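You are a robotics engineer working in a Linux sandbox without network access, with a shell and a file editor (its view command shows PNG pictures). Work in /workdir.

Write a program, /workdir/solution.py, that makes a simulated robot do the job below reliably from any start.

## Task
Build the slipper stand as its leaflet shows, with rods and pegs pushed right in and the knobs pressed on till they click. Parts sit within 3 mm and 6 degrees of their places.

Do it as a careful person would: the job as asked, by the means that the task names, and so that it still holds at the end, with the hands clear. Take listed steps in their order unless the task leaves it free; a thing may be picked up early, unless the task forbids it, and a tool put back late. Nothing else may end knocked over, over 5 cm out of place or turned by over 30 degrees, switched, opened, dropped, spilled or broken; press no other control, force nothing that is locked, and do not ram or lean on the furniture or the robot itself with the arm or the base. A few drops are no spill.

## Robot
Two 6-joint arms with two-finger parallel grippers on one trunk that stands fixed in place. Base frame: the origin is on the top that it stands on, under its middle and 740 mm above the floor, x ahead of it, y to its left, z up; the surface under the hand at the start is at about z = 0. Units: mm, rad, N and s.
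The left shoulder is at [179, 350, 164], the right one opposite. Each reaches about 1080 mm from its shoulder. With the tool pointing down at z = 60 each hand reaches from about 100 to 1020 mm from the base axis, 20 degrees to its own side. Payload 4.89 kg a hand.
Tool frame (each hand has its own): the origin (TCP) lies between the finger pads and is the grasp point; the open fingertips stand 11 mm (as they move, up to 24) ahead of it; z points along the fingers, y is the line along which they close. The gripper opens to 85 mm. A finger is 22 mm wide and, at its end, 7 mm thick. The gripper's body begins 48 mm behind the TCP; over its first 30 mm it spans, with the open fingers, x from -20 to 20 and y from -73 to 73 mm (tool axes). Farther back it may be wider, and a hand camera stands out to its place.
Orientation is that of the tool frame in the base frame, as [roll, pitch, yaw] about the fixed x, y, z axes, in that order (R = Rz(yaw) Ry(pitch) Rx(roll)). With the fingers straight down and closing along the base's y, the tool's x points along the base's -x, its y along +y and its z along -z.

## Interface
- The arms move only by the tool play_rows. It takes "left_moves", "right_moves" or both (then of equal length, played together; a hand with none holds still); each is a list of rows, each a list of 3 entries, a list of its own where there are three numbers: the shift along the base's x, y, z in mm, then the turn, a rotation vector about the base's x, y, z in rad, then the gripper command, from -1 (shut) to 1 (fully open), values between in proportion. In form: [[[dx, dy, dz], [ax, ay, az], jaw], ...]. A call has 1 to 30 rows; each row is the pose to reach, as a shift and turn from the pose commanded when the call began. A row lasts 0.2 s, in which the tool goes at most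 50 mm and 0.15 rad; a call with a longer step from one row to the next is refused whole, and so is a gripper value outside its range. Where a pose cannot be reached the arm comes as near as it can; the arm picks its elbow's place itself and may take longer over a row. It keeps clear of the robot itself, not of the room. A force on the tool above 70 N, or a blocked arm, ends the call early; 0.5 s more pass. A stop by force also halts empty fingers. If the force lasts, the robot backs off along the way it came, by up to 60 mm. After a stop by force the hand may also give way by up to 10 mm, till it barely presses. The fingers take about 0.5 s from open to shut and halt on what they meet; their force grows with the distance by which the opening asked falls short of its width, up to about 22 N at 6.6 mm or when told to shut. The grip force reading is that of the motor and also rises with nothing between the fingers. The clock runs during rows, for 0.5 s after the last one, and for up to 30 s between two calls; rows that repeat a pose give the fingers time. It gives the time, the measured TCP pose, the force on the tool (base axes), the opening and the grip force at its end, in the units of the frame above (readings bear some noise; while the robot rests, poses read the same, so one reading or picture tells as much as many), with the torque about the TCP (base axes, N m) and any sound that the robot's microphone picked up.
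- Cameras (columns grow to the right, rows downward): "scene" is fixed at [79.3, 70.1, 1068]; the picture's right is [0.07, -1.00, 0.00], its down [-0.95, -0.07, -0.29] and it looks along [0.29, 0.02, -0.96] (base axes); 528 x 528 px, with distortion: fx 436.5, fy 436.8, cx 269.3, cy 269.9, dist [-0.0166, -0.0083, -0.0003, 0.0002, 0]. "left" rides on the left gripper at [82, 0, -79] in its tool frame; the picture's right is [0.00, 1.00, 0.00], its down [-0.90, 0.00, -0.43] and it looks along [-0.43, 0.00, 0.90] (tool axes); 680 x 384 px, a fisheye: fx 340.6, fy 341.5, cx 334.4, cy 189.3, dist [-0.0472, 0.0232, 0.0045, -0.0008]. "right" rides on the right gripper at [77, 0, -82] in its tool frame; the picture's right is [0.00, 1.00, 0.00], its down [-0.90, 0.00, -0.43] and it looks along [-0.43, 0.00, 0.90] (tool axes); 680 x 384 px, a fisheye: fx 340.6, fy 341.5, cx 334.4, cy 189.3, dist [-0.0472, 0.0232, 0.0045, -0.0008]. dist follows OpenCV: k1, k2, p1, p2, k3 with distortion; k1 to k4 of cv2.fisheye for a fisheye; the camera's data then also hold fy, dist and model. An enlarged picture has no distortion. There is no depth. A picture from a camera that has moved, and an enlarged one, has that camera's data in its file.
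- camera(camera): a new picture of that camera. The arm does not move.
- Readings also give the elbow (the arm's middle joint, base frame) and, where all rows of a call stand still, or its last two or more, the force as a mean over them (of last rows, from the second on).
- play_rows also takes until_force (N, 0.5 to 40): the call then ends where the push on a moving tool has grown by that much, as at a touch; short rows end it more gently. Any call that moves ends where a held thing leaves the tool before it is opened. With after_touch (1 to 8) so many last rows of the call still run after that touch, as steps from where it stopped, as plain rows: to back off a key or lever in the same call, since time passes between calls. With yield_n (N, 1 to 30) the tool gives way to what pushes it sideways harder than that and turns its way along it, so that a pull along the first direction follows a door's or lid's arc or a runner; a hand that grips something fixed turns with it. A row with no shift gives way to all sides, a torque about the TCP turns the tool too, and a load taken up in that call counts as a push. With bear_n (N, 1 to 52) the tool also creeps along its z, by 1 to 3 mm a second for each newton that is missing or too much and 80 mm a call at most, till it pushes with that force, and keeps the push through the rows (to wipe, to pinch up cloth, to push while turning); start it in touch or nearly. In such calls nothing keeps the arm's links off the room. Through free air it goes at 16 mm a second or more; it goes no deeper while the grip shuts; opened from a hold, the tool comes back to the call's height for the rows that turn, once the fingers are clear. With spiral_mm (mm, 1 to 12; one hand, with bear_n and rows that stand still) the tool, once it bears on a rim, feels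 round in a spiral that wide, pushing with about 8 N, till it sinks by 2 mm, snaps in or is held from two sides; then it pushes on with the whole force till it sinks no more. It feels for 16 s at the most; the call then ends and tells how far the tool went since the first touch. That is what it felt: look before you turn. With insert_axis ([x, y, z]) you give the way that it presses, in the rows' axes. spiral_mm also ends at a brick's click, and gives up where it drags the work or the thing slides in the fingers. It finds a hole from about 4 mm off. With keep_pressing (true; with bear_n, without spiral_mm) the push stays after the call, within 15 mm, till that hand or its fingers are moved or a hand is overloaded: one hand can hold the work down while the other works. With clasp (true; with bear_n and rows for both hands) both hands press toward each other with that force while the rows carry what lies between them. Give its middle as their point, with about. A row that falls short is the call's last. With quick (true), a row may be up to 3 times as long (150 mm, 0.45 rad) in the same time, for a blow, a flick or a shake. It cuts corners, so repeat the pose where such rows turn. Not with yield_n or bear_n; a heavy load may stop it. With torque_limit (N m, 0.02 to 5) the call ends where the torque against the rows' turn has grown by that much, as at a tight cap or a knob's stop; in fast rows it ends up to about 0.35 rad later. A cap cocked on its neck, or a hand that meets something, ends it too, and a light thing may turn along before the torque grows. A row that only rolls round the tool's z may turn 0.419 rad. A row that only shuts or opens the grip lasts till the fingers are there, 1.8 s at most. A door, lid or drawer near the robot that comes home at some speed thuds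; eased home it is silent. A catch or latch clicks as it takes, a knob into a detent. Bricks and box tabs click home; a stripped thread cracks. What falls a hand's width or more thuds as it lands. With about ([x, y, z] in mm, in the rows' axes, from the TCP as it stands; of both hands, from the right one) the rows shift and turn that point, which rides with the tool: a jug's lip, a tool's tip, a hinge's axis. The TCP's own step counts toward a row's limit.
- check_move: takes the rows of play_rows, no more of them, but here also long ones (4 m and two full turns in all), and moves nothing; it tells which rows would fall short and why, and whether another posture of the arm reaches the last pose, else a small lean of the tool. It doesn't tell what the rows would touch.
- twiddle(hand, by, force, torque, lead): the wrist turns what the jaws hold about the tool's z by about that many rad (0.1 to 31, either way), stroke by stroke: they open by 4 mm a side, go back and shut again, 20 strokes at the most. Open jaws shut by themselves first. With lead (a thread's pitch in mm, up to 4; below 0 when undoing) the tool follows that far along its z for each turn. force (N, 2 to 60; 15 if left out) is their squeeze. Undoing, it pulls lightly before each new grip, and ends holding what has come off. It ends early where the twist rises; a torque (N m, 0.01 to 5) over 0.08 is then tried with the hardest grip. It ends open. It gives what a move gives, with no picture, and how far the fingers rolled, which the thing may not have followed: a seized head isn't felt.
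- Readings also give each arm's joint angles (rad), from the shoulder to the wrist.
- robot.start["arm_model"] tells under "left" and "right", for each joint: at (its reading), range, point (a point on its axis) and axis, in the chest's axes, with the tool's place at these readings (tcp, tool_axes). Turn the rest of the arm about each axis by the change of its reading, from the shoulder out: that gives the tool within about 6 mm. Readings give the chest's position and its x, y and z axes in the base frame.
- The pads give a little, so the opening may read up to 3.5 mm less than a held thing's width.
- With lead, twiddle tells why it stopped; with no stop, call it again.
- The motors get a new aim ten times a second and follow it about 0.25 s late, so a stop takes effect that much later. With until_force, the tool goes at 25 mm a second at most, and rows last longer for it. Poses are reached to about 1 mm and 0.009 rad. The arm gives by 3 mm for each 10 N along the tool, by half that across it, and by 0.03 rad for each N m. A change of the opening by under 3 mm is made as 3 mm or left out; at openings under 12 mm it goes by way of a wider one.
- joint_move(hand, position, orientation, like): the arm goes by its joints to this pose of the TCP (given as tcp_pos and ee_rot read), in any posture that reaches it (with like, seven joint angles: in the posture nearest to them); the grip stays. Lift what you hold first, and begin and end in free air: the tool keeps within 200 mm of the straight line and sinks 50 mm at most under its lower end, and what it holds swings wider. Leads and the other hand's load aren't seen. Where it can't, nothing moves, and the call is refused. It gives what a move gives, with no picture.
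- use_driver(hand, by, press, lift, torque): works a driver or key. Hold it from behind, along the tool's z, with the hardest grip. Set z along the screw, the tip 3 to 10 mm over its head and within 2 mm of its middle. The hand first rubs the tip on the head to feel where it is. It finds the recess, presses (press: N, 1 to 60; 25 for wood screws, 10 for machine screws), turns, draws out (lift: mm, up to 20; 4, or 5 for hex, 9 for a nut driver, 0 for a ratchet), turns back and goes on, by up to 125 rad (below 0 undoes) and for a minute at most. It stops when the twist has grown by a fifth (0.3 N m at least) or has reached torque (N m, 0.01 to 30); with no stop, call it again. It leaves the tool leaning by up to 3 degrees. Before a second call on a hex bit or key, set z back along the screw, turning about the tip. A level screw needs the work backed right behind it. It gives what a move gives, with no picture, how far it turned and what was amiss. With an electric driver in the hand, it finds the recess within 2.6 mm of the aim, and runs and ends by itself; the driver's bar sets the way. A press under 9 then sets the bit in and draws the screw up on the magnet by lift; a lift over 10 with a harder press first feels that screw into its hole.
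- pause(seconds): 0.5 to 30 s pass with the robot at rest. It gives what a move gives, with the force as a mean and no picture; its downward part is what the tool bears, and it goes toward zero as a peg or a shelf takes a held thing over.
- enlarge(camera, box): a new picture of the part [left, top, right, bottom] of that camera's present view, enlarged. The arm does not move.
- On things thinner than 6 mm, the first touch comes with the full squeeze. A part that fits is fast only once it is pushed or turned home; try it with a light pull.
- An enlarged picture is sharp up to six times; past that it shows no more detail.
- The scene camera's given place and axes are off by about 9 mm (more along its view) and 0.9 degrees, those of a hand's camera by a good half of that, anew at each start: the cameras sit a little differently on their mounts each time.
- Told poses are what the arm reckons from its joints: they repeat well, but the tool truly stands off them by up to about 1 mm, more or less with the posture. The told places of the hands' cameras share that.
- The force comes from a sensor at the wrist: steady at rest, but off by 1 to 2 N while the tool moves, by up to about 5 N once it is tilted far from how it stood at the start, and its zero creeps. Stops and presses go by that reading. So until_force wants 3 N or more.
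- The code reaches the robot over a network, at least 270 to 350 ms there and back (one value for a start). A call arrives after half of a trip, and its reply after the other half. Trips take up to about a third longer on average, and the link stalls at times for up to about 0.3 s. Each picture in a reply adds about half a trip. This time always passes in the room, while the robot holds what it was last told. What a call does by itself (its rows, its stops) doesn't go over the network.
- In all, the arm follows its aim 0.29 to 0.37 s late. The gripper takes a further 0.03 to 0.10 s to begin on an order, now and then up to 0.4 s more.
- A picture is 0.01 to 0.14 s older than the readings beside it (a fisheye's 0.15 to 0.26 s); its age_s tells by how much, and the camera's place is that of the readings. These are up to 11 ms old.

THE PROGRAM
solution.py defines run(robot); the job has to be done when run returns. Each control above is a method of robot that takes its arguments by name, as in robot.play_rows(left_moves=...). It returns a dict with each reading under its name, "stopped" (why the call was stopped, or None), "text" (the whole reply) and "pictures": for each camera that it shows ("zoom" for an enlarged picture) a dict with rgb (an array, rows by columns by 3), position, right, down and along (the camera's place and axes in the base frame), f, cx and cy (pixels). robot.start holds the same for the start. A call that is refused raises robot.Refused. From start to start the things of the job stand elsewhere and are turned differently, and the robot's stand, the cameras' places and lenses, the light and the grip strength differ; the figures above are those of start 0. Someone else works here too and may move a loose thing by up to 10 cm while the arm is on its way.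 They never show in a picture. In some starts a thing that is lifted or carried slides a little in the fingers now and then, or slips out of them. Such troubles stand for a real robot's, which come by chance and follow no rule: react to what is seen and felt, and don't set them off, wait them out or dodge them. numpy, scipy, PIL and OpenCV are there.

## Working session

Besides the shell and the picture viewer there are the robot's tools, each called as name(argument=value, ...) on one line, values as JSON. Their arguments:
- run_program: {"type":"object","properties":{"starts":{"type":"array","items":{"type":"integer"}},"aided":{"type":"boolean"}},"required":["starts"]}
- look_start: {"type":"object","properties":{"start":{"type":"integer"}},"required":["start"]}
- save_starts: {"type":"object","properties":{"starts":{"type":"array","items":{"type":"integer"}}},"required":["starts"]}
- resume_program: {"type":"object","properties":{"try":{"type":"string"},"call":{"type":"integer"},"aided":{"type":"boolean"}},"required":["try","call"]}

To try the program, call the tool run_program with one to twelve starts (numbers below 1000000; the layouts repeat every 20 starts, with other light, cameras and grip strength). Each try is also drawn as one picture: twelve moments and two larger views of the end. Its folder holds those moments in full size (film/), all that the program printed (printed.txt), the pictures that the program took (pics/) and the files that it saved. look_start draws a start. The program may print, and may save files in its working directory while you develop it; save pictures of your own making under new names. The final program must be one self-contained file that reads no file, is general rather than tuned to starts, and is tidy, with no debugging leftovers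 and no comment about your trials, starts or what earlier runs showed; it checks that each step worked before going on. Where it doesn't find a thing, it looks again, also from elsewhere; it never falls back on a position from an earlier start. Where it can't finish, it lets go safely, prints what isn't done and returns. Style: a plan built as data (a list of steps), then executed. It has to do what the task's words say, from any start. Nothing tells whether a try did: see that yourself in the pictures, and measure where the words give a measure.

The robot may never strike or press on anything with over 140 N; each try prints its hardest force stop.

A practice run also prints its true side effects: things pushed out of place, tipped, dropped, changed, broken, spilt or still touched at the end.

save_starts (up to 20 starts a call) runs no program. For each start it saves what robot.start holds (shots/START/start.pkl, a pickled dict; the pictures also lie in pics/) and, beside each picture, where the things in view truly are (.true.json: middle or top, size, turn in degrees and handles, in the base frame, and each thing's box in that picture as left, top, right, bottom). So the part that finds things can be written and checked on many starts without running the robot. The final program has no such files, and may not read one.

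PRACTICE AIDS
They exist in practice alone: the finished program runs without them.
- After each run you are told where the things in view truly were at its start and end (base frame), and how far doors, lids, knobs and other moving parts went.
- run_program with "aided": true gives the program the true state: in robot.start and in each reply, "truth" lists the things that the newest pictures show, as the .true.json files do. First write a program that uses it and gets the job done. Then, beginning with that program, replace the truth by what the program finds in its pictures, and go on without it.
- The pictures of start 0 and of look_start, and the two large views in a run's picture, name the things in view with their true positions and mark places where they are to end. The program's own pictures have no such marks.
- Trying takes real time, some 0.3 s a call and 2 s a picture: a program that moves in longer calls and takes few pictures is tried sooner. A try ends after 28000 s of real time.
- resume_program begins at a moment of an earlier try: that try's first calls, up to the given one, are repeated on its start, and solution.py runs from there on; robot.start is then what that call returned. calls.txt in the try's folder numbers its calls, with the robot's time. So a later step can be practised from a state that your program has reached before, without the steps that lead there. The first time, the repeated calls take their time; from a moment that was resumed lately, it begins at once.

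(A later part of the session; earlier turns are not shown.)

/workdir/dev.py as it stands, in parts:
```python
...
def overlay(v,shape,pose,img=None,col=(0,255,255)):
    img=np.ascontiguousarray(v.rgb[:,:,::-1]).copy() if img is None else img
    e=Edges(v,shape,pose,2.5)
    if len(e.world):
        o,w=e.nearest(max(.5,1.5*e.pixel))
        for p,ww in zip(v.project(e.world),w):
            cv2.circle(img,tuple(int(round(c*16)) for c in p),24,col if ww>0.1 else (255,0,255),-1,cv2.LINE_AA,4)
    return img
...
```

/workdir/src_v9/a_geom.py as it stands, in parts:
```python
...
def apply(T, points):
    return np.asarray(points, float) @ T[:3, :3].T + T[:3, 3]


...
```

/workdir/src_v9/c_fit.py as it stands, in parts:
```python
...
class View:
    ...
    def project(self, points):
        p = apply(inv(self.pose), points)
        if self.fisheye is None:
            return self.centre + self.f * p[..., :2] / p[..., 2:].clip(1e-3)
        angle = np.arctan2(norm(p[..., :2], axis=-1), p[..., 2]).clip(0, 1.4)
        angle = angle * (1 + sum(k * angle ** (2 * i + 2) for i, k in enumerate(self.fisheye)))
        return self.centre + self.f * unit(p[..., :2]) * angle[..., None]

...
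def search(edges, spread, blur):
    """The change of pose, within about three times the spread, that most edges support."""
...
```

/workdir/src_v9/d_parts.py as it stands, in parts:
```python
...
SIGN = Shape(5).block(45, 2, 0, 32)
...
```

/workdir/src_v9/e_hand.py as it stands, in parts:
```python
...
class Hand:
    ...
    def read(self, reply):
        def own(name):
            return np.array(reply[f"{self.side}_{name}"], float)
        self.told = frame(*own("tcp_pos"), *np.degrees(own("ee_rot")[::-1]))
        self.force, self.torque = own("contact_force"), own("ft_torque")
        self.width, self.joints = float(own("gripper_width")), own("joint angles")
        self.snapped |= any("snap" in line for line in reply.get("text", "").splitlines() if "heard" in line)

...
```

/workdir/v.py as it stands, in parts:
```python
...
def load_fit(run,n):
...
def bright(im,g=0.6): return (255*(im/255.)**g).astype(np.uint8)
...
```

View /tmp/m.png

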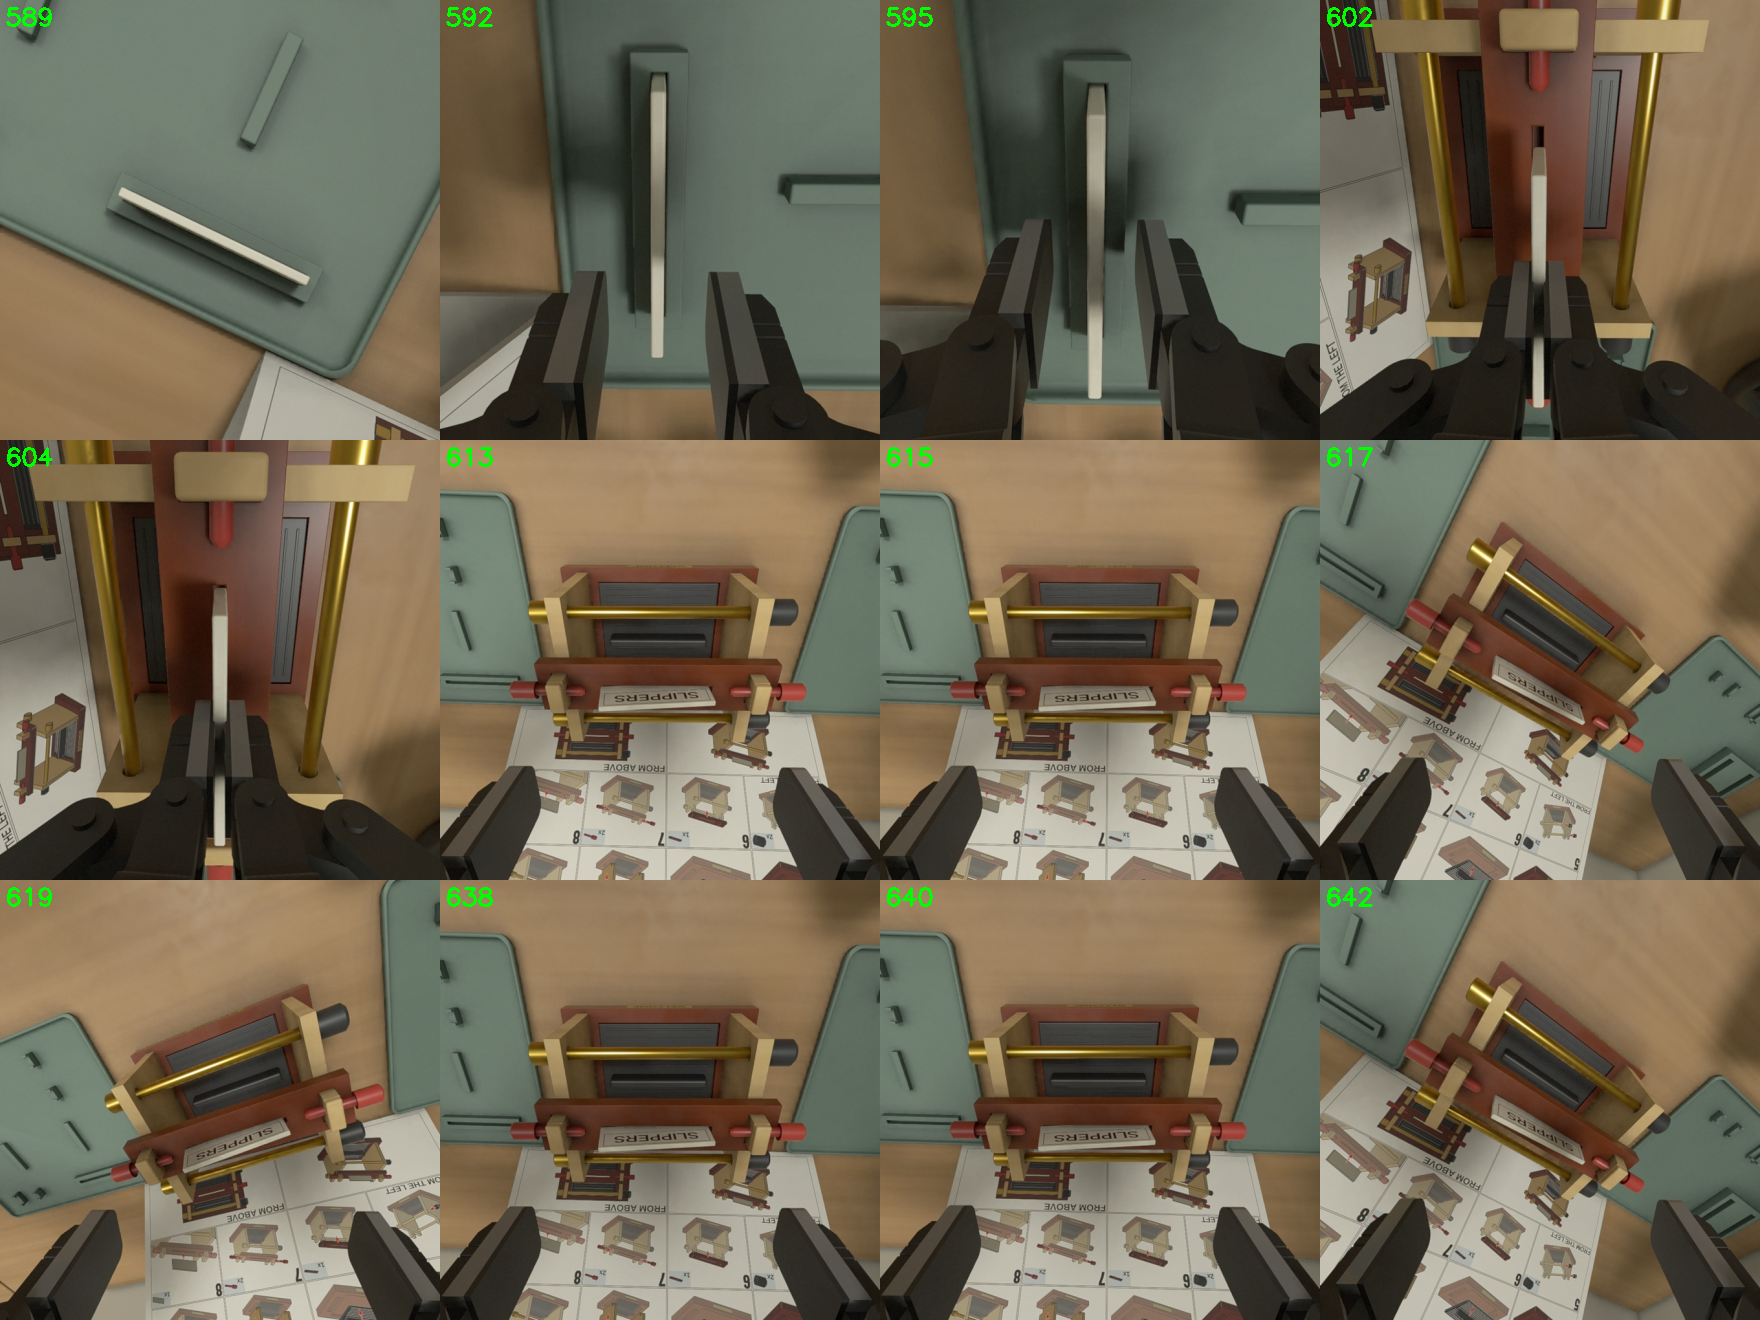

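```bash
cd /workdir; python - <<'EOF'
import glob,re
for f in sorted(glob.glob('runs/0[345]*/printed.txt')):
    t=open(f).read()
    if '=== step 13' not in t: continue
    s=t[t.index('=== step 13'):]
    out=[]
    for l in s.split('\n'):
        if l.startswith('load'): ld=l
        if l.startswith('lined'): out.append('L'+re.search(r'\((\S+ \S+ \S+)\|',ld)[1]+' '+re.search(r' p(\S+)',ld)[0])
        if l.startswith('part'): out.append('g'+l.split()[-1])
        if l.startswith('spiral'): m=re.search(r'\((\S+ \S+) \S+\|',l); out.append('S(%s)%s'%(m[1],l.split()[-1]))
        if l.startswith('is sign'): m=re.search(r'\((\S+ \S+ \S+)\|y\S+ (\S+) \S+\) (\S+) (\S)',l); out.append('[%s %s %s%s]'%m.groups())
    print(f[5:-12],' '.join(out)[:230])
EOF
```

```text
032_start1 L-0.7 -0.4 41.8  p0.1 g0.3 [0.7 -0.2 -0.5 p0.1 0.81T] [-0.0 2.7 1.5 p0.1 0.89F] [0.2 0.1 -0.8 p0.0 0.74T]
032_start16 L0.7 0.5 40.3  p-0.3 g-0.2 [-0.1 2.4 1.5 p-0.2 0.87F] [-0.2 -0.9 0.1 p-0.2 0.67T] [-0.7 -0.4 -1.0 p-0.3 0.84T]
034_start0 L0.4 -0.2 42.4  p-0.3 g3.0 S(-0.6 1.8)2.1 [-0.2 0.3 -0.3 p-0.3 0.83T] [-0.1 0.3 -0.3 p-0.2 0.83T]
034_start17 L-0.5 0.5 42.4  p-0.3 g7.7 S(-1.2 -1.7)-1.2 [-0.8 -0.0 -1.0 p-0.3 0.74T] [-0.9 -0.3 -1.0 p-0.2 0.79T]
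034_start18 L0.5 0.4 40.7  p0.0 g8.9 S(0.3 -0.1)0.4 [0.6 3.7 2.3 p0.1 0.87F] [-0.0 0.8 0.5 p-0.0 0.67T] [-0.1 0.8 0.1 p-0.1 0.84T]
034_start19 L1.4 0.3 40.4  p-0.1 g-0.1 [-0.7 0.2 -0.2 p-0.0 0.81T] [-0.6 0.1 -0.2 p-0.1 0.86T]
034_start2 L0.0 -0.4 40.6  p-0.0 g0.1 [0.8 -0.5 -0.6 p0.1 0.8T] [0.8 -0.7 -0.6 p0.1 0.8T]
036_start23 L-0.8 -0.3 41.6  p0.0 g-0.2 [0.3 -0.1 -0.1 p0.1 0.64T] [0.3 -0.2 0.0 p0.0 0.71T]
036_start24 L0.6 0.8 40.2  p-0.6 g0.8 [-0.4 0.7 -0.4 p-0.1 0.86T] [-0.4 0.6 -0.3 p-0.2 0.84T]
036_start25 L-0.8 0.2 40.7  p-0.3 g0.0 [1.1 2.4 1.9 p-0.1 0.87F] [0.3 -0.3 -0.2 p0.1 0.71T] [0.5 -0.6 -0.3 p0.1 0.83T]
036_start26 L-0.2 0.7 41.5  p-0.5 g-0.1 [-0.4 3.4 1.7 p-0.0 0.9F] [0.0 0.8 -0.6 p-0.2 0.69T] [0.4 0.7 -0.3 p0.1 0.84T]
036_start27 L0.0 0.6 40.7  p0.1 g-0.2 [0.3 1.0 -0.6 p0.0 0.81T] [0.2 1.0 -0.5 p-0.0 0.79T]
036_start28 L0.0 0.1 40.6  p-0.4 g0.3 [-0.2 0.6 0.0 p0.2 0.86T] [-0.1 0.8 -0.1 p0.1 0.84T]
036_start30 L-0.5 -0.3 39.9  p-0.3 g0.3 [1.9 3.2 1.9 p0.1 0.8F] [0.5 0.3 -0.6 p0.1 0.72T] [2.5 3.3 1.9 p-0.1 0.87F] [0.7 0.3 -0.5 p0.1 0.72T]
036_start31 L0.2 -0.5 40.6  p-0.4 g6.1 S(-0.6 2.1)-1.7 [0.4 0.8 -0.4 p0.0 0.79T] [-0.3 3.7 1.8 p0.1 0.89F] [-0.3 0.6 0.1 p0.1 0.59T]
036_start32 L0.0 1.2 42.4  p-0.1 g-0.5 [-0.1 0.4 -0.7 p0.2 0.84T] [-0.1 0.4 -0.6 p0.2 0.81T]
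036_start33 L-0.1 0.7 41.1  p-0.1 g-0.1 [-0.9 0.3 -0.4 p0.0 0.81T] [-0.9 0.1 -0.4 p-0.0 0.81T]
036_start34 L-0.2 -0.4 39.6  p0.1 g-0.6 [1.1 -0.2 -0.3 p0.1 0.73T] [1.0 -0.5 -0.5 p0.1 0.74T]
037_start20 L2.1 0.5 39.9  p-1.3 g8.1 S(0.4 1.6)7.6 L1.6 0.7 41.3  p-1.5 g6.8 S(2.8 -0.0)5.6 L1.1 0.8 41.1  p-2.3 g6.1 S(2.3 -0.3)5.2 L1.4 0.8 43.0  p-1.5 g11.2 S(0.1 0.5)7.4 L1.3 1.5 42.2  p-3.7 g10.5 S(-1.6 -1.0)8.3 L1.6 1.4 42.4  p-3.7 g8.
037_start21 L-0.6 -0.4 40.8  p0.3 g0.8 [0.8 0.5 -0.4 p0.1 0.71T] [0.8 0.5 -0.5 p0.2 0.83T]
037_start22 L0.2 -0.7 41.1  p-0.3 g-0.1 [1.2 3.4 2.0 p0.0 0.87F] [1.8 0.5 -0.1 p-0.0 0.72T] [1.1 3.3 1.8 p0.1 0.87F] [0.7 0.3 0.3 p0.2 0.63T]
037_start35 L0.2 0.2 41.5  p-0.0 g0.3 [-0.1 -0.4 0.1 p0.1 0.74T] [-0.1 -0.2 0.3 p0.0 0.64T]
037_start36 L0.2 0.2 40.9  p-0.3 g-0.4 [0.5 -0.4 -0.7 p0.0 0.8T] [0.5 -0.5 -0.7 p-0.0 0.81T]
037_start37 L0.1 0.1 41.8  p0.2 g0.7 [-0.1 0.1 0.2 p-0.0 0.69T] [-0.1 0.0 -0.1 p-0.1 0.77T]
037_start38 L0.9 0.4 41.0  p0.0 g0.1 [-0.2 0.6 0.0 p0.2 0.86T] [-0.1 0.4 0.2 p-0.1 0.79T]
037_start39 L-0.3 -0.2 41.5  p-0.3 g-0.2 [-0.1 0.2 -0.5 p-0.2 0.81T] [-0.1 0.2 -0.7 p0.0 0.91T]
037_start45 L0.2 -0.0 40.5  p-0.1 g-0.4 [0.3 -0.6 -0.9 p0.0 0.74T] [0.4 -0.6 -0.9 p0.1 0.83T]
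037_start48 L0.4 -0.1 42.2  p-0.2 g-0.1 [-0.5 -0.5 -1.0 p-0.0 0.76T] [-0.4 -0.6 -1.0 p0.1 0.77T]
037_start49 L0.5 0.9 41.6  p-0.2 g0.5 [-1.9 3.7 2.1 p0.1 0.89F] [-0.0 0.5 0.9 p0.2 0.68T] [-0.4 3.8 2.1 p0.0 0.87F] [-0.0 0.4 0.9 p0.1 0.6T]
037_start54 L-0.5 0.2 39.3  p-0.1 g-0.1 [1.1 -0.2 -0.5 p0.0 0.77T] [1.1 -0.1 -0.6 p0.0 0.74T]
039_start40 L-0.7 0.5 40.6  p-0.1 g8.1 S(2.2 -0.0)0.1 [-0.0 0.7 -0.2 p-0.1 0.87T] [-0.0 0.9 -0.4 p0.1 0.84T]
039_start41 L0.8 -0.2 39.3  p-0.1 g-0.4 [0.9 -0.1 -0.9 p-0.1 0.81T] [0.9 0.1 -0.6 p-0.2 0.84T]
039_start42 L-0.0 0.2 41.6  p-0.3 g2.3 [0.4 0.7 0.1 p-0.1 0.8T] [-0.4 3.5 2.3 p0.1 0.89F] [-0.2 1.0 0.0 p-0.1 0.68T]
039_start43 L-1.0 -0.5 41.4  p-0.3 g-0.2 [0.8 -0.2 -0.6 p0.0 0.84T] [1.7 2.6 1.8 p-0.1 0.9F] [0.3 -0.1 -0.8 p0.0 0.74T]
039_start44 L-0.1 0.2 40.4  p-0.4 g8.9 S(-2.2 -0.0)1.0 [-1.2 3.1 1.9 p0.3 0.89F] [-0.2 0.5 0.1 p-0.0 0.68T] [-0.5 0.6 -0.6 p0.2 0.81T]
039_start46 L-0.5 -0.7 42.0  p-0.3 g-0.2 [1.7 2.9 1.6 p0.0 0.89F] [0.5 0.2 -0.6 p0.1 0.64T] [1.9 3.2 1.7 p-0.0 0.89F] [0.6 0.3 -0.7 p-0.1 0.68T]
039_start47 L-0.4 -0.0 40.0  p-0.3 g0.1 [0.4 -0.4 -0.2 p0.0 0.8T] [0.4 -0.2 -0.2 p-0.0 0.76T]
039_start50 L-0.4 0.1 41.6  p-0.1 g8.8 S(-0.5 1.8)0.2 [0.2 1.5 -0.1 p-0.1 0.81T] [0.2 1.3 0.0 p-0.1 0.81T]
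039_start51 L0.0 -0.4 40.9  p0.1 g0.3 [1.2 0.1 -0.2 p-0.1 0.84T] [1.2 0.2 -0.1 p-0.1 0.79T]
039_start52 L1.7 0.9 40.4  p-0.2 g8.6 S(-1.4 1.9)-0.1 [-0.7 3.9 2.5 p-0.2 0.77F] [-0.8 0.6 0.8 p-0.1 0.69T] [-0.2 0.5 0.6 p0.0 0.6T]
039_start53 L-0.2 -0.5 40.9  p0.6 g1.1 [0.4 -0.8 -0.3 p0.1 0.83T] [0.5 -0.8 -0.3 p0.1 0.87T]
039_start55 L0.1 0.3 41.1  p-0.2 g1.1 [-0.5 0.7 -0.3 p-0.2 0.76T] [-0.5 0.6 -0.4 p0.1 0.69T]
044_start69 L-0.4 0.6 40.8  p-0.2 g0.1 [-0.6 -0.2 -0.1 p0.0 0.86T] [-0.7 -0.1 -0.2 p-0.1 0.89T]
051_start9 L-0.2 -0.0 39.8  p-0.2 g-0.2 [1.1 0.1 0.1 p0.2 0.7T] [0.8 3.1 1.7 p-0.1 0.77F] [1.7 0.4 -0.0 p-0.0 0.69T]
052_start114 
052_start117 L1.0 -0.1 40.4  p-0.5 g-0.5 [-0.2 0.8 -0.3 p-0.1 0.71T] [-0.3 0.9 -0.4 p-0.1 0.71T]
052_start12 L0.8 0.4 40.3  p0.3 g0.2 [0.1 0.3 0.2 p-0.1 0.84T] [0.9 3.5 1.9 p-0.2 0.89F] [0.2 0.3 0.3 p-0.0 0.74T]
052_start14 L-1.0 -0.0 40.4  p-0.0 g0.4 [-0.1 3.3 1.7 p0.0 0.84F] [0.4 0.4 -0.5 p0.1 0.69T] [-0.1 3.3 1.5 p0.1 0.86F] [0.4 0.2 -0.5 p-0.0 0.71T]
052_start34 L-1.1 -0.1 41.5  p0.1 g0.1 [0.8 -0.9 -0.3 p-0.1 0.76T] [0.8 -0.8 -0.4 p-0.0 0.74T]
052_start5 L-0.9 0.3 40.7  p-0.1 g9.0 S(-0.3 0.2)0.6 [0.5 3.9 2.5 p-0.1 0.87F] [1.3 1.2 0.6 p-0.3 0.71T] [2.1 4.2 2.2 p-0.1 0.9F] [1.3 1.3 0.6 p-0.2 0.71T]
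053_start114 L0.1 1.1 41.0  p0.3 g0.3 [-0.7 3.5 2.5 p-0.0 0.87F] [-0.5 1.2 0.3 p-0.2 0.69T] [-1.0 3.5 2.5 p0.2 0.81F] [-0.4 1.1 0.2 p-0.2 0.67T]
054_start114 L0.9 1.1 41.4  p0.0 g0.5 [-0.6 0.5 -0.4 p-0.0 0.8T] [-0.6 0.3 -0.3 p-0.0 0.77T]
055_start200 L0.4 0.1 40.1  p-0.2 g-0.2 [-0.6 -0.8 -0.6 p-0.1 0.73T] [-0.5 -0.9 -0.5 p-0.1 0.74T]
055_start201 L-0.5 -0.0 40.8  p-0.2 g-0.1 [0.9 0.4 -0.5 p0.1 0.93T] [1.0 0.5 -0.4 p-0.0 0.86T]
055_start202 L0.1 0.3 41.6  p-0.5 g0.2 [-0.2 1.2 -0.4 p0.1 0.89T] [-0.1 1.1 -0.3 p0.2 0.83T]
055_start203 L0.5 0.4 40.3  p-0.2 g0.3 [-0.6 0.2 -0.2 p0.1 0.81T] [-0.6 0.2 -0.3 p0.0 0.83T]
055_start204 L0.4 0.1 40.5  p-0.6 g3.5 S(-1.7 0.1)3.2 L0.4 -0.0 39.9  p-0.8 g11.7 S(0.5 2.9)7.8 L1.0 0.0 39.1  p-0.8 g14.8 S(-2.9 -0.0)5.0 L1.2 0.0 37.9  p0.1 g6.4 S(-2.7 0.6)5.3 L1.1 0.1 38.1  p-0.5 g4.9 S(1.1 2.4)4.9 L1.2 0.0 36.6  p-0.9 g15
055_start205 L-1.5 -0.9 42.8  p-0.2 g0.6 [1.8 3.5 1.8 p-0.1 0.9F] [1.2 0.5 -0.1 p-0.2 0.72T] [1.9 3.3 1.7 p-0.2 0.9F] [0.7 0.7 -0.5 p-0.1 0.71T]
055_start206 L0.6 -0.4 41.3  p-1.0 g3.6 S(-2.1 1.2)2.7 L0.4 -0.3 41.5  p-1.1 g3.4 S(-1.2 -0.8)2.8 L0.0 -0.3 41.8  p-1.6 g2.9 S(0.3 1.1)2.3 [0.4 1.2 -0.3 p0.0 0.79T] [0.4 1.2 -0.3 p0.0 0.77T]
055_start207 L-1.1 0.3 40.3  p-0.4 g0.8 [0.9 -0.2 0.1 p0.0 0.79T] [0.8 -0.2 0.1 p0.1 0.76T]
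055_start208 L0.5 0.4 41.0  p-0.6 g-0.6 [0.8 0.6 0.9 p0.1 0.7T] [0.7 0.5 1.0 p0.1 0.74T]
055_start209 L-0.4 -0.3 41.1  p-0.6 g0.5 [1.4 -0.9 -0.3 p-0.0 0.89T] [1.2 -0.6 -0.6 p0.2 0.86T]
055_start214 L0.1 0.8 40.6  p0.2 g7.9 S(-2.8 -1.2)0.1 [-0.9 3.8 2.2 p-0.1 0.83F] [-0.9 0.4 0.5 p-0.5 0.74T] [-0.9 0.3 0.5 p-0.4 0.71T]
055_start217 L-0.0 -0.3 40.6  p-0.2 g-0.7 [1.8 3.4 1.8 p0.2 0.83F] [0.2 0.8 0.2 p0.2 0.56T] [1.8 3.7 1.9 p0.1 0.86F] [0.4 0.8 0.4 p0.2 0.62T]
056_start210 L0.7 -0.1 40.8  p-0.2 g8.4 S(-0.5 1.8)-0.2 [-0.2 1.4 -0.2 p0.0 0.8T] [-0.2 1.5 -0.2 p0.0 0.83T]
056_start211 L0.5 -0.8 40.3  p-0.4 g-0.2 [0.8 -0.9 -0.7 p-0.1 0.84T] [0.6 -0.7 -0.6 p0.2 0.81T]
056_start212 L0.5 0.6 41.6  p-0.4 g5.3 S(-1.0 2.4)4.3 [-0.5 0.6 0.7 p-0.1 0.69T] [-0.4 0.5 0.7 p-0.1 0.63T]
056_start213 L-0.5 0.8 41.0  p-0.2 g8.0 S(1.9 -0.7)-0.3 [0.6 1.0 -0.4 p-0.3 0.77T] [0.6 0.9 -0.3 p-0.3 0.77T]
056_start215 L0.4 0.5 40.5  p-0.3 g-0.3 [0.1 0.5 -0.6 p-0.1 0.81T] [0.1 0.5 -0.7 p-0.1 0.89T]
056_start218 L-0.0 0.2 41.4  p-0.2 g7.0 S(-0.8 1.8)-0.8 [0.1 3.6 2.6 p-0.1 0.93F] [0.2 1.5 0.1 p-0.3 0.67T] [0.1 1.5 -0.3 p-0.0 0.83T]
056_start219 L-1.5 0.1 41.4  p-0.0 g8.3 S(-0.1 0.4)-0.1 [0.9 0.3 0.3 p-0.1 0.69T] [1.0 0.5 -0.0 p-0.1 0.79T]
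056_start224 L0.6 0.6 41.6  p-0.1 g0.0 [-0.4 -0.4 -0.7 p0.0 0.83T] [-0.2 -0.4 -0.5 p-0.1 0.87T]
056_start226 L-1.1 -0.7 41.8  p-0.3 g0.3 [0.2 0.0 0.3 p0.0 0.67T] [-0.2 0.2 0.2 p-0.0 0.66T]
056_start234 L-0.1 0.3 41.1  p0.1 g0.5 [0.8 3.1 1.9 p0.2 0.84F] [0.6 0.1 0.3 p0.1 0.62T] [0.9 3.3 1.7 p0.1 0.9F] [1.6 0.6 0.0 p-0.0 0.72T]
056_start237 L-0.0 -0.6 41.5  p-0.4 g-0.5 [1.2 -0.8 -0.6 p0.0 0.79T] [1.1 -0.7 -0.7 p0.0 0.8T]
```

```bash
cd /workdir; for r in 037_start20 055_start204 055_start206 056_start212 056_start213 056_start210; do echo "== $r"; awk '/=== step 13/{f=1} f' runs/$r/printed.txt | grep -E "spiral|^part|^load" | sed "s/.*'insert_axis': [^}]*}//" | cut -c1-330 | head -22; done
```

```text
== 037_start20
load (0.9 0.6 40.8|y0.5 p-0.6 r-180.0) 0.65
load (2.1 0.5 39.9|y0.5 p-1.3 r180.0) 0.7
part (0.3 -0.1 147.1|y-0.1 p1.0 r-0.0) 8.1
 [404.5, 115.0, 186.5] F [-5.0, 0.0, 8.3] M [-0.15, 0.15, -0.32] w 4.0 the right tool went since the first touch: [1.9, -0.2, -0.3]
spiral (0.4 1.6 146.6|y0.5 p0.8 r-0.4) 7.6
load (1.8 0.7 40.8|y0.7 p-1.3 r179.8) 0.63
load (1.6 0.7 41.3|y0.7 p-1.5 r179.7) 0.61
part (0.8 -0.3 145.8|y0.0 p0.1 r-0.1) 6.8
 [403.4, 113.4, 185.8] F [-3.5, 2.8, 7.0] M [-0.08, 0.2, -0.25] w 4.0 the right tool went since the first touch: [0.3, -2.8, -0.6]
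spiral (2.8 -0.0 144.6|y0.7 p0.3 r-0.2) 5.6
load (1.3 0.8 41.0|y0.6 p-2.2 r179.6) 0.65
load (1.1 0.8 41.1|y0.5 p-2.3 r179.6) 0.63
part (-0.1 -1.0 145.1|y-0.1 p0.2 r0.1) 6.1
 [403.3, 113.8, 185.3] F [-1.6, 2.6, 9.4] M [-0.16, 0.05, -0.2] w 4.0 the right tool went since the first touch: [0.4, -2.9, -0.5]
spiral (2.3 -0.3 144.2|y0.9 p0.4 r-0.1) 5.2
load (1.4 0.7 43.1|y0.5 p-1.3 r179.6) 0.64
load (1.4 0.8 43.0|y0.4 p-1.5 r179.7) 0.59
part (-0.9 -0.1 150.2|y-0.0 p0.6 r-0.0) 11.2
 [403.4, 114.7, 189.4] F [0.1, 1.4, 6.4] M [0.03, -0.01, -0.08] w 4.0 the right tool went since the first touch: [0.1, -1.1, -3.2]
spiral (0.1 0.5 146.4|y-0.1 p0.4 r0.4) 7.4
load (1.1 1.0 43.1|y0.1 p-1.5 r179.7) 0.58
load (1.3 1.5 42.2|y-0.6 p-3.6 r179.8) 0.75
== 055_start204
load (0.3 0.1 41.1|y-0.0 p-0.3 r-179.9) 0.91
load (0.4 0.1 40.5|y0.0 p-0.6 r-179.9) 0.96
part (0.0 0.7 142.5|y0.0 p0.3 r0.2) 3.5
 [395.5, -20.4, 182.7] F [-1.3, -0.7, 7.2] M [-0.05, 0.07, -0.18] w 4.0 the right tool went since the first touch: [-0.1, 1.7, 0.0]
spiral (-1.7 0.1 142.2|y1.5 p0.3 r0.2) 3.2
load (0.4 0.0 39.9|y-0.0 p-0.7 r-179.9) 0.98
load (0.4 -0.0 39.9|y0.1 p-0.8 r-180.0) 0.94
part (2.2 0.3 150.7|y-0.2 p0.2 r-0.1) 11.7
 [397.8, -20.6, 186.6] F [1.7, 1.4, 6.5] M [-0.08, -0.01, 0.02] w 4.0 the right tool went since the first touch: [2.3, 2.7, -2.7]
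spiral (0.5 2.9 146.8|y-0.6 p-2.0 r0.3) 7.8
load (0.8 0.1 39.5|y0.1 p-0.8 r-180.0) 0.91
load (1.0 0.0 39.1|y0.1 p-0.8 r180.0) 0.91
part (-1.5 0.1 153.8|y0.1 p0.2 r-0.1) 14.8
 [396.8, -17.2, 183.1] F [-2.9, -0.9, 7.2] M [0.31, 0.12, 0.03] w 4.0 the right tool went since the first touch: [0.6, 1.3, -1.3]
spiral (-2.9 -0.0 144.0|y1.2 p0.8 r-0.4) 5.0
load (1.0 0.1 38.9|y0.1 p-0.4 r179.9) 0.87
load (1.2 0.0 37.9|y0.1 p0.1 r179.9) 0.93
part (-0.1 0.7 145.4|y-0.2 p-0.3 r-0.0) 6.4
 [397.5, -16.6, 182.2] F [-2.6, -0.6, 7.4] M [-0.05, 0.13, -0.1] w 4.0 the right tool went since the first touch: [0.1, 2.0, -0.5]
spiral (-2.7 0.6 144.3|y-0.5 p-0.3 r-0.2) 5.3
load (1.4 0.0 38.4|y-0.0 p0.1 r179.9) 0.96
load (1.1 0.1 38.1|y0.1 p-0.5 r179.9) 0.98
== 055_start206
load (0.6 -0.3 41.2|y-0.4 p-0.4 r179.8) 0.86
load (0.6 -0.4 41.3|y-0.4 p-1.0 r179.8) 0.9
part (-0.4 0.3 142.6|y-0.2 p0.7 r0.2) 3.6
 [371.5, 100.1, 183.0] F [-3.8, -1.1, 8.1] M [0.0, 0.17, -0.07] w 3.9 the right tool went since the first touch: [1.3, 1.5, 0.0]
spiral (-2.1 1.2 141.7|y0.5 p0.8 r-0.4) 2.7
load (0.6 -0.3 41.4|y-0.4 p-1.0 r179.7) 0.9
load (0.4 -0.3 41.5|y-0.4 p-1.1 r179.7) 0.92
part (0.7 0.2 142.4|y0.1 p-0.0 r-0.0) 3.4
 [370.4, 101.1, 183.3] F [1.2, -1.7, 9.5] M [0.16, 0.0, 0.14] w 3.9 the right tool went since the first touch: [-1.2, 1.7, -0.3]
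spiral (-1.2 -0.8 141.8|y-0.8 p0.3 r0.1) 2.8
load (0.2 -0.3 41.8|y-0.4 p-1.4 r179.6) 0.92
load (0.0 -0.3 41.8|y-0.4 p-1.6 r179.7) 0.9
part (-1.7 0.2 141.9|y0.2 p0.2 r0.3) 2.9
 [371.5, 99.1, 183.1] F [-0.9, 1.8, 9.0] M [0.05, 0.01, -0.08] w 3.9 the right tool went since the first touch: [1.0, -2.5, -0.2]
spiral (0.3 1.1 141.3|y0.7 p0.4 r0.2) 2.3
== 056_start212
load (0.4 0.4 41.6|y0.3 p-0.4 r-179.8) 0.72
load (0.5 0.6 41.6|y0.1 p-0.4 r-179.8) 0.8
part (-0.8 0.3 144.3|y-0.1 p0.1 r0.2) 5.3
 [401.4, 4.7, 184.9] F [-3.9, 1.5, 7.8] M [-0.02, 0.18, 0.2] w 4.1 the right tool went since the first touch: [1.8, 0.5, -0.4]
spiral (-1.0 2.4 143.3|y-0.5 p0.1 r-0.1) 4.3
== 056_start213
load (-0.5 0.7 40.9|y0.1 p-0.2 r-180.0) 0.74
load (-0.5 0.8 41.0|y0.1 p-0.2 r-180.0) 0.67
part (-0.3 -0.0 147.0|y-0.3 p0.0 r-0.3) 8.0
 [336.7, 14.0, 179.7] F [-2.7, 1.9, 7.7] M [-0.18, 0.07, -0.19] w 4.0 the right tool went since the first touch: [-0.3, -2.1, 0.1]
spiral (1.9 -0.7 138.7|y1.2 p0.1 r-0.0) -0.3
== 056_start210
load (0.6 -0.1 40.9|y-0.3 p-0.2 r179.9) 0.95
load (0.7 -0.1 40.8|y-0.3 p-0.2 r179.9) 0.93
part (0.4 0.1 147.4|y-0.0 p-0.1 r-0.1) 8.4
 [380.5, 135.5, 179.6] F [-5.4, 0.8, 6.5] M [-0.03, 0.23, 0.11] w 4.1 the right tool went since the first touch: [1.8, 0.5, -0.1]
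spiral (-0.5 1.8 138.8|y0.2 p0.1 r-0.3) -0.2
```

```bash
cd /workdir; python - <<'EOF'
import glob,cv2,numpy as np
fs=sorted(glob.glob('runs/064_start300/pics/*_zoom.png'))
print(len(fs))
fs=fs[-9:-3]
ims=[]
for f in fs:
    im=cv2.imread(f); im=cv2.resize(im[250:600,150:500],(600,600),interpolation=cv2.INTER_CUBIC); im=(255*(im/255.)**0.75).astype(np.uint8)
    cv2.putText(im,f[-12:-9],(5,25),0,0.8,(0,255,0),2); ims.append(im)
cv2.imwrite('/tmp/m.png',np.vstack([np.hstack(ims[i:i+3]) for i in range(0,len(ims),3)]))
EOF
```

```text
191
```

View /tmp/m.png

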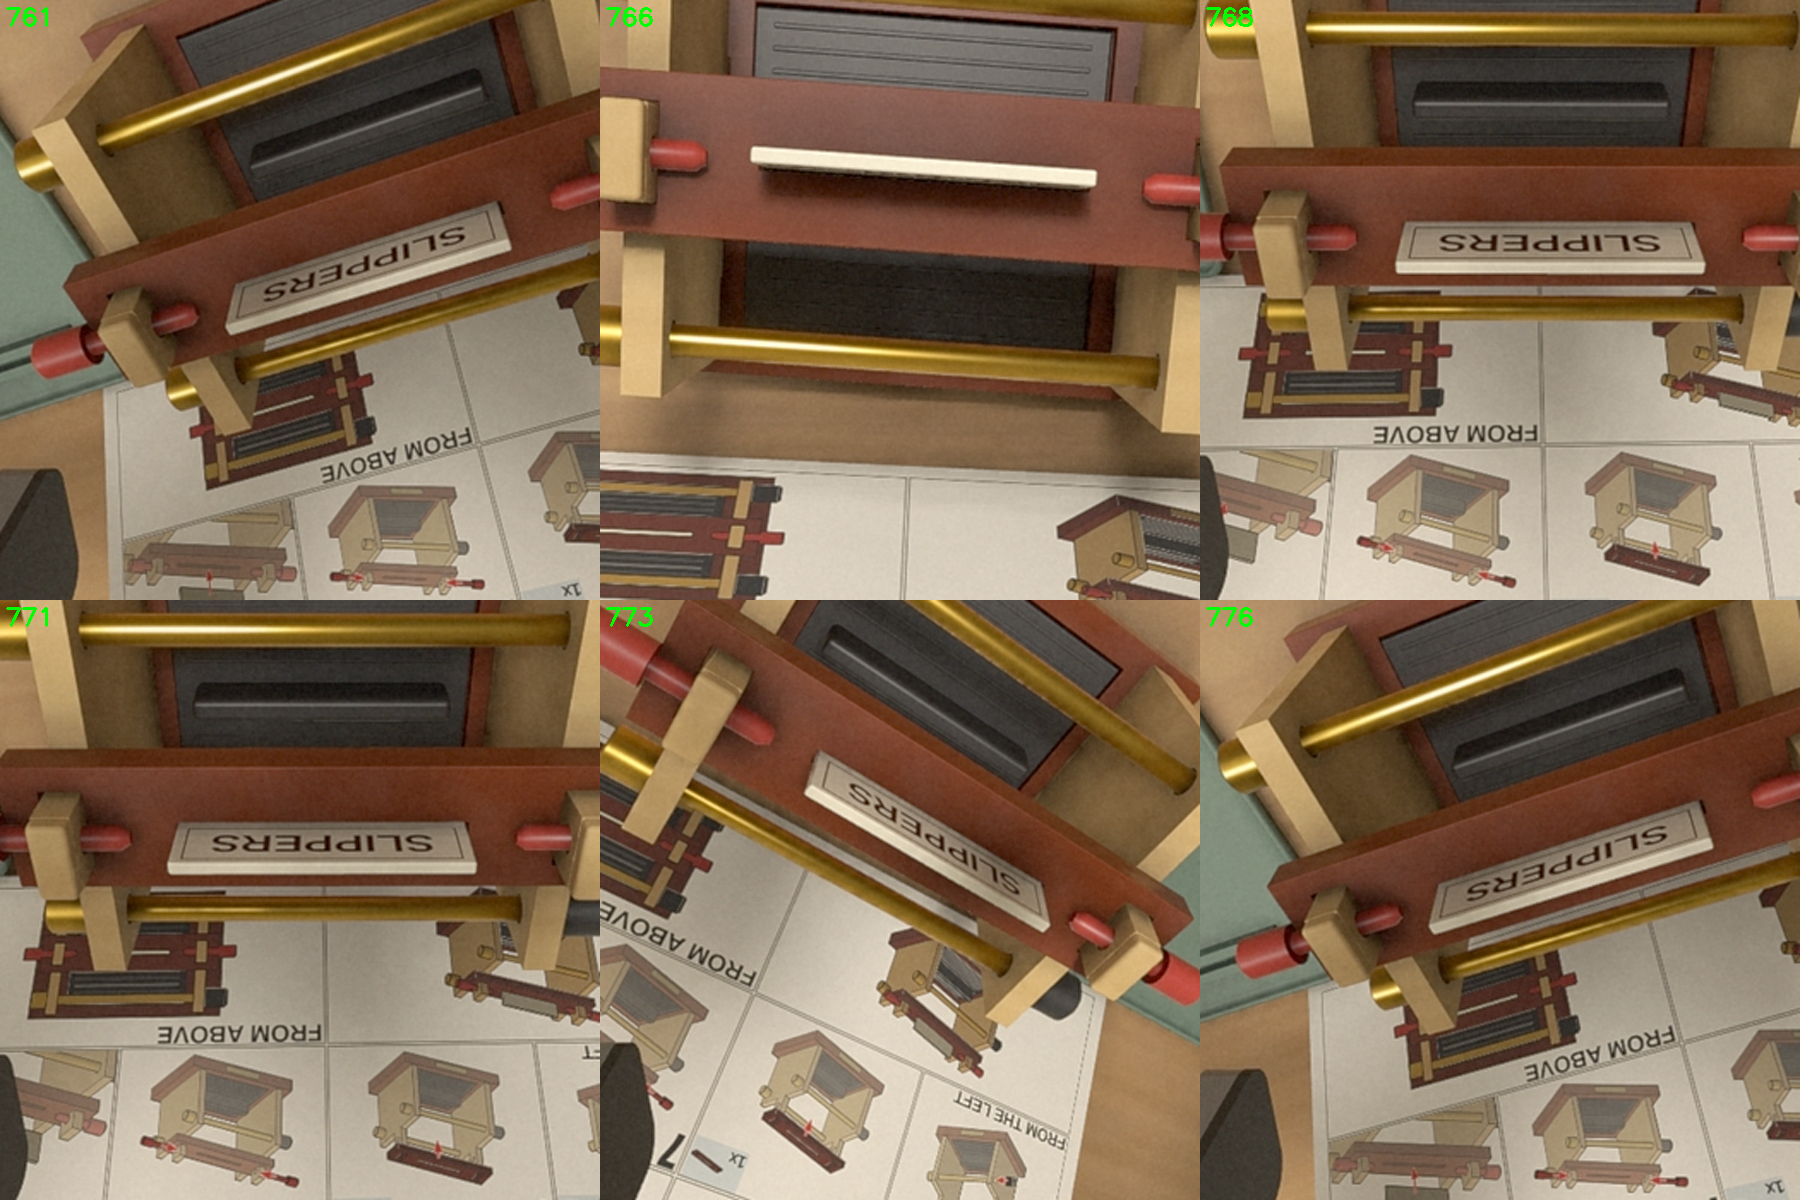

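```bash
cd /workdir; cat refit.py; cat v.py; cat dev.py | head -30; for r in 055_start204 037_start20; do awk '/=== step 13/{f=1} f' runs/$r/printed.txt | grep -E "SIGN|^part|^spiral" | cut -c1-100 | head -30; done
```

```text
exec(open('/workdir/v.py').read().split("if __name__")[0])
for n in sys.argv[2:]:
    d=load_fit(sys.argv[1],n)
    p,sh=fit(globals()[d['name']],d['guess'],d['views'],d['spread'])
    print(n,d['name'],'was',pp(d['pose']),'%.2f'%d['share'],'now',pp(p),'%.2f'%sh)
exec(open('/workdir/dev.py').read())
def load_fit(run,n):
    d=pickle.load(open(sorted(glob.glob(f'/workdir/runs/{run}/fit{int(n):03d}.pkl'))[0],'rb'))
    vs=[]
    for x in d['views']:
        v=View.__new__(View); v.rgb=cv2.imdecode(x['jpg'],1); v.pose=x['pose']; v.f=x['f']; v.centre=x['centre']; v.fisheye=None
        v.blockers=[]
        for sol,T in x['blockers']:
            s=Shape(); s.solids=sol; v.blockers.append((s,T))
        v.tones=cv2.GaussianBlur(v.rgb.astype(np.float32),(0,0),1.0)+25; vs.append(v)
    d['views']=vs; return d
def bright(im,g=0.6): return (255*(im/255.)**g).astype(np.uint8)
if __name__=='__main__':
    ims=[]
    for a in sys.argv[3:]:
        raw=a.endswith('r'); a=a.rstrip('r'); n,_,k=a.partition('.')
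        d=load_fit(sys.argv[1],n); v=d['views'][int(k or -1)]
        im=bright(np.ascontiguousarray(v.rgb[:,:,::-1]),0.7)
        if not raw: im=overlay(v,globals()[d['name']] if d['name'] in globals() else BASE,d['pose'],im)
        cv2.putText(im,a,(5,25),0,0.8,(0,255,0),2); ims.append(im)
    size=int(sys.argv[2]); sheet(ims,min(len(ims),1400//size),size=size)
import pickle,glob,os,sys
for f in sorted(glob.glob('/workdir/src/[a-e]_*.py')): exec(compile(open(f).read(),f,'exec'))
np.set_printoptions(precision=2,suppress=True,linewidth=170)
def overlay(v,shape,pose,img=None,col=(0,255,255)):
    img=np.ascontiguousarray(v.rgb[:,:,::-1]).copy() if img is None else img
    e=Edges(v,shape,pose,2.5)
    if len(e.world):
        o,w=e.nearest(max(.5,1.5*e.pixel))
        for p,ww in zip(v.project(e.world),w):
            cv2.circle(img,tuple(int(round(c*16)) for c in p),24,col if ww>0.1 else (255,0,255),-1,cv2.LINE_AA,4)
    return img
def sheet(ims,cols=3,out='/tmp/m.png',size=None):
    if size: ims=[cv2.resize(i,(size,int(size*i.shape[0]/i.shape[1])),interpolation=cv2.INTER_AREA) for i in ims]
    h=max(i.shape[0] for i in ims); w=max(i.shape[1] for i in ims)
    W=np.zeros((h*((len(ims)+cols-1)//cols),w*cols,3),np.uint8)
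    for k,i in enumerate(ims): W[k//cols*h:k//cols*h+i.shape[0],k%cols*w:k%cols*w+i.shape[1]]=i
    cv2.imwrite(out,W)
def rect(v,T,xr,yr,s=4):
    X,Y=np.meshgrid(np.arange(xr[0]*s,xr[1]*s)/s,np.arange(yr[0]*s,yr[1]*s)/s)
    return v.sample(v.rgb,v.project(apply(T,np.dstack([X,Y,0*X]))))
def pp(T): return '(%.2f %.2f %.2f | y%.2f p%.2f r%.2f)'%(*T[:3,3],*Rotation.from_matrix(T[:3,:3]).as_euler('ZYX',degrees=True))
   fit258 SIGN (470.5 -279.4 8.7|y-91.2 p0.0 r-0.1) 0.59
   fit259 SIGN~ (470.6 -279.1 8.6|y-91.3 p-0.1 r-0.0) 0.66
   fit260 SIGN~ (470.4 -279.5 8.7|y-91.3 p0.1 r-0.2) 0.66
   fit261 SIGN (470.5 -280.6 8.7|y-91.1 p0.1 r0.1) 0.97
   fit262 SIGN (470.1 -280.3 8.7|y-91.2 p0.0 r-0.0) 0.96
   fit263 SIGN~ (395.1 -21.8 178.3|y-91.5 p0.4 r-0.1) 0.91
   fit265 SIGN~ (395.0 -22.3 157.6|y-91.9 p0.3 r0.3) 0.96
part (0.0 0.7 142.5|y0.0 p0.3 r0.2) 3.5
spiral (-1.7 0.1 142.2|y1.5 p0.3 r0.2) 3.2
   fit268 SIGN~ (395.1 -20.5 157.3|y-90.9 p0.5 r0.2) 0.98
   fit271 SIGN~ (394.0 -22.6 156.8|y-91.8 p0.2 r-0.1) 0.94
part (2.2 0.3 150.7|y-0.2 p0.2 r-0.1) 11.7
spiral (0.5 2.9 146.8|y-0.6 p-2.0 r0.3) 7.8
   fit273 SIGN~ (396.2 -23.6 157.3|y-92.3 p-2.0 r0.1) 0.91
   fit276 SIGN~ (396.3 -21.4 157.7|y-91.7 p0.1 r-0.0) 0.91
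part (-1.5 0.1 153.8|y0.1 p0.2 r-0.1) 14.8
spiral (-2.9 -0.0 144.0|y1.2 p0.8 r-0.4) 5.0
   fit279 SIGN~ (395.8 -20.6 178.3|y-91.6 p-0.2 r-0.2) 0.87
   fit281 SIGN~ (395.9 -21.2 158.1|y-91.6 p-0.2 r0.0) 0.93
part (-0.1 0.7 145.4|y-0.2 p-0.3 r-0.0) 6.4
spiral (-2.7 0.6 144.3|y-0.5 p-0.3 r-0.2) 5.3
   fit283 SIGN~ (397.1 -18.6 155.9|y-92.3 p-0.2 r-0.2) 0.96
   fit285 SIGN~ (395.9 -20.6 157.0|y-91.8 p0.5 r-0.2) 0.98
part (1.1 0.7 143.9|y0.0 p0.5 r-0.1) 4.9
spiral (1.1 2.4 143.9|y0.1 p0.5 r-0.4) 4.9
   fit287 SIGN~ (399.8 -22.4 158.0|y-92.0 p0.8 r-0.1) 0.93
   fit289 SIGN~ (396.7 -20.5 157.4|y-91.6 p0.1 r0.1) 0.94
part (-1.0 0.5 154.9|y0.1 p-0.0 r0.1) 15.9
spiral (-2.5 2.3 151.4|y-0.2 p0.7 r-0.6) 12.4
   fit297 SIGN (470.2 -281.1 5.8|y-91.3 p-0.0 r-0.2) 0.73
   fit243 SIGN (460.4 -144.3 8.3|y-92.8 p0.0 r-0.2) 0.64
   fit244 SIGN~ (460.4 -144.4 8.3|y-92.9 p-0.1 r-0.2) 0.64
   fit245 SIGN~ (460.3 -144.3 8.3|y-92.8 p0.0 r-0.4) 0.97
   fit246 SIGN (460.6 -145.7 8.3|y-92.8 p0.1 r0.0) 0.94
   fit247 SIGN (460.2 -145.5 8.3|y-92.7 p0.1 r-0.1) 0.91
   fit248 SIGN~ (402.1 113.6 177.7|y-95.4 p0.4 r0.0) 0.65
   fit249 SIGN (401.7 112.8 176.5|y-95.0 p-1.0 r0.0) 0.66
   fit252 SIGN~ (403.0 114.4 157.5|y-94.9 p0.5 r-0.1) 0.61
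   fit253 SIGN (402.9 113.3 158.2|y-94.8 p1.1 r-0.1) 0.70
part (0.3 -0.1 147.1|y-0.1 p1.0 r-0.0) 8.1
spiral (0.4 1.6 146.6|y0.5 p0.8 r-0.4) 7.6
   fit256 SIGN~ (406.0 112.6 155.0|y-94.8 p0.6 r-0.3) 0.63
   fit257 SIGN (406.0 112.9 154.7|y-94.8 p0.9 r-0.3) 0.63
   fit260 SIGN~ (403.6 114.2 156.3|y-95.0 p0.1 r-0.1) 0.61
   fit261 SIGN (403.7 113.9 158.6|y-94.9 p0.7 r-0.1) 0.60
part (0.8 -0.3 145.8|y0.0 p0.1 r-0.1) 6.8
spiral (2.8 -0.0 144.6|y0.7 p0.3 r-0.2) 5.6
   fit263 SIGN~ (404.2 110.7 156.7|y-94.7 p1.0 r-0.3) 0.65
   fit264 SIGN (404.2 110.3 160.4|y-94.7 p2.0 r-0.3) 0.65
   fit266 SIGN~ (404.2 114.6 156.7|y-95.2 p0.3 r0.1) 0.63
   fit267 SIGN (404.3 114.1 159.2|y-95.3 p0.8 r0.1) 0.55
part (-0.1 -1.0 145.1|y-0.1 p0.2 r0.1) 6.1
spiral (2.3 -0.3 144.2|y0.9 p0.4 r-0.1) 5.2
   fit269 SIGN~ (402.8 113.7 177.8|y-94.8 p0.4 r0.2) 0.56
   fit270 SIGN (403.0 113.1 175.7|y-95.1 p-1.1 r0.2) 0.64
   fit272 SIGN~ (403.2 113.4 157.1|y-94.9 p0.3 r-0.1) 0.59
   fit273 SIGN (403.1 113.3 157.1|y-94.7 p0.2 r-0.1) 0.56
part (-0.9 -0.1 150.2|y-0.0 p0.6 r-0.0) 11.2
spiral (0.1 0.5 146.4|y-0.1 p0.4 r0.4) 7.4
   fit276 SIGN~ (402.5 112.1 156.3|y-95.8 p0.1 r0.0) 0.58
```

```bash
cd /workdir; cat > /tmp/c.py <<'EOF'
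exec(open('/workdir/v.py').read().split("if __name__")[0])
ims=[]
for run,n in [('055_start204',263),('055_start204',265),('055_start204',271),('055_start204',276),('055_start204',285),('055_start204',289),('037_start20',249),('037_start20',253),('037_start20',261),('037_start20',273)]:
    d=load_fit(run,n); v=d['views'][0]
    im=overlay(v,SIGN,d['pose'],bright(np.ascontiguousarray(v.rgb[:,:,::-1]),0.8))
    c=int(v.project(apply(d['pose'],[(0,0,32)]))[0,0])
    im=cv2.resize(im[100:680,c-50:c+50],None,fx=1.9,fy=1.9,interpolation=cv2.INTER_CUBIC); cv2.putText(im,str(n),(5,25),0,0.8,(0,255,0),2); ims.append(im)
cv2.imwrite('/tmp/m.png',np.hstack(ims))
EOF
python /tmp/c.py
```

```text
(no output)
```

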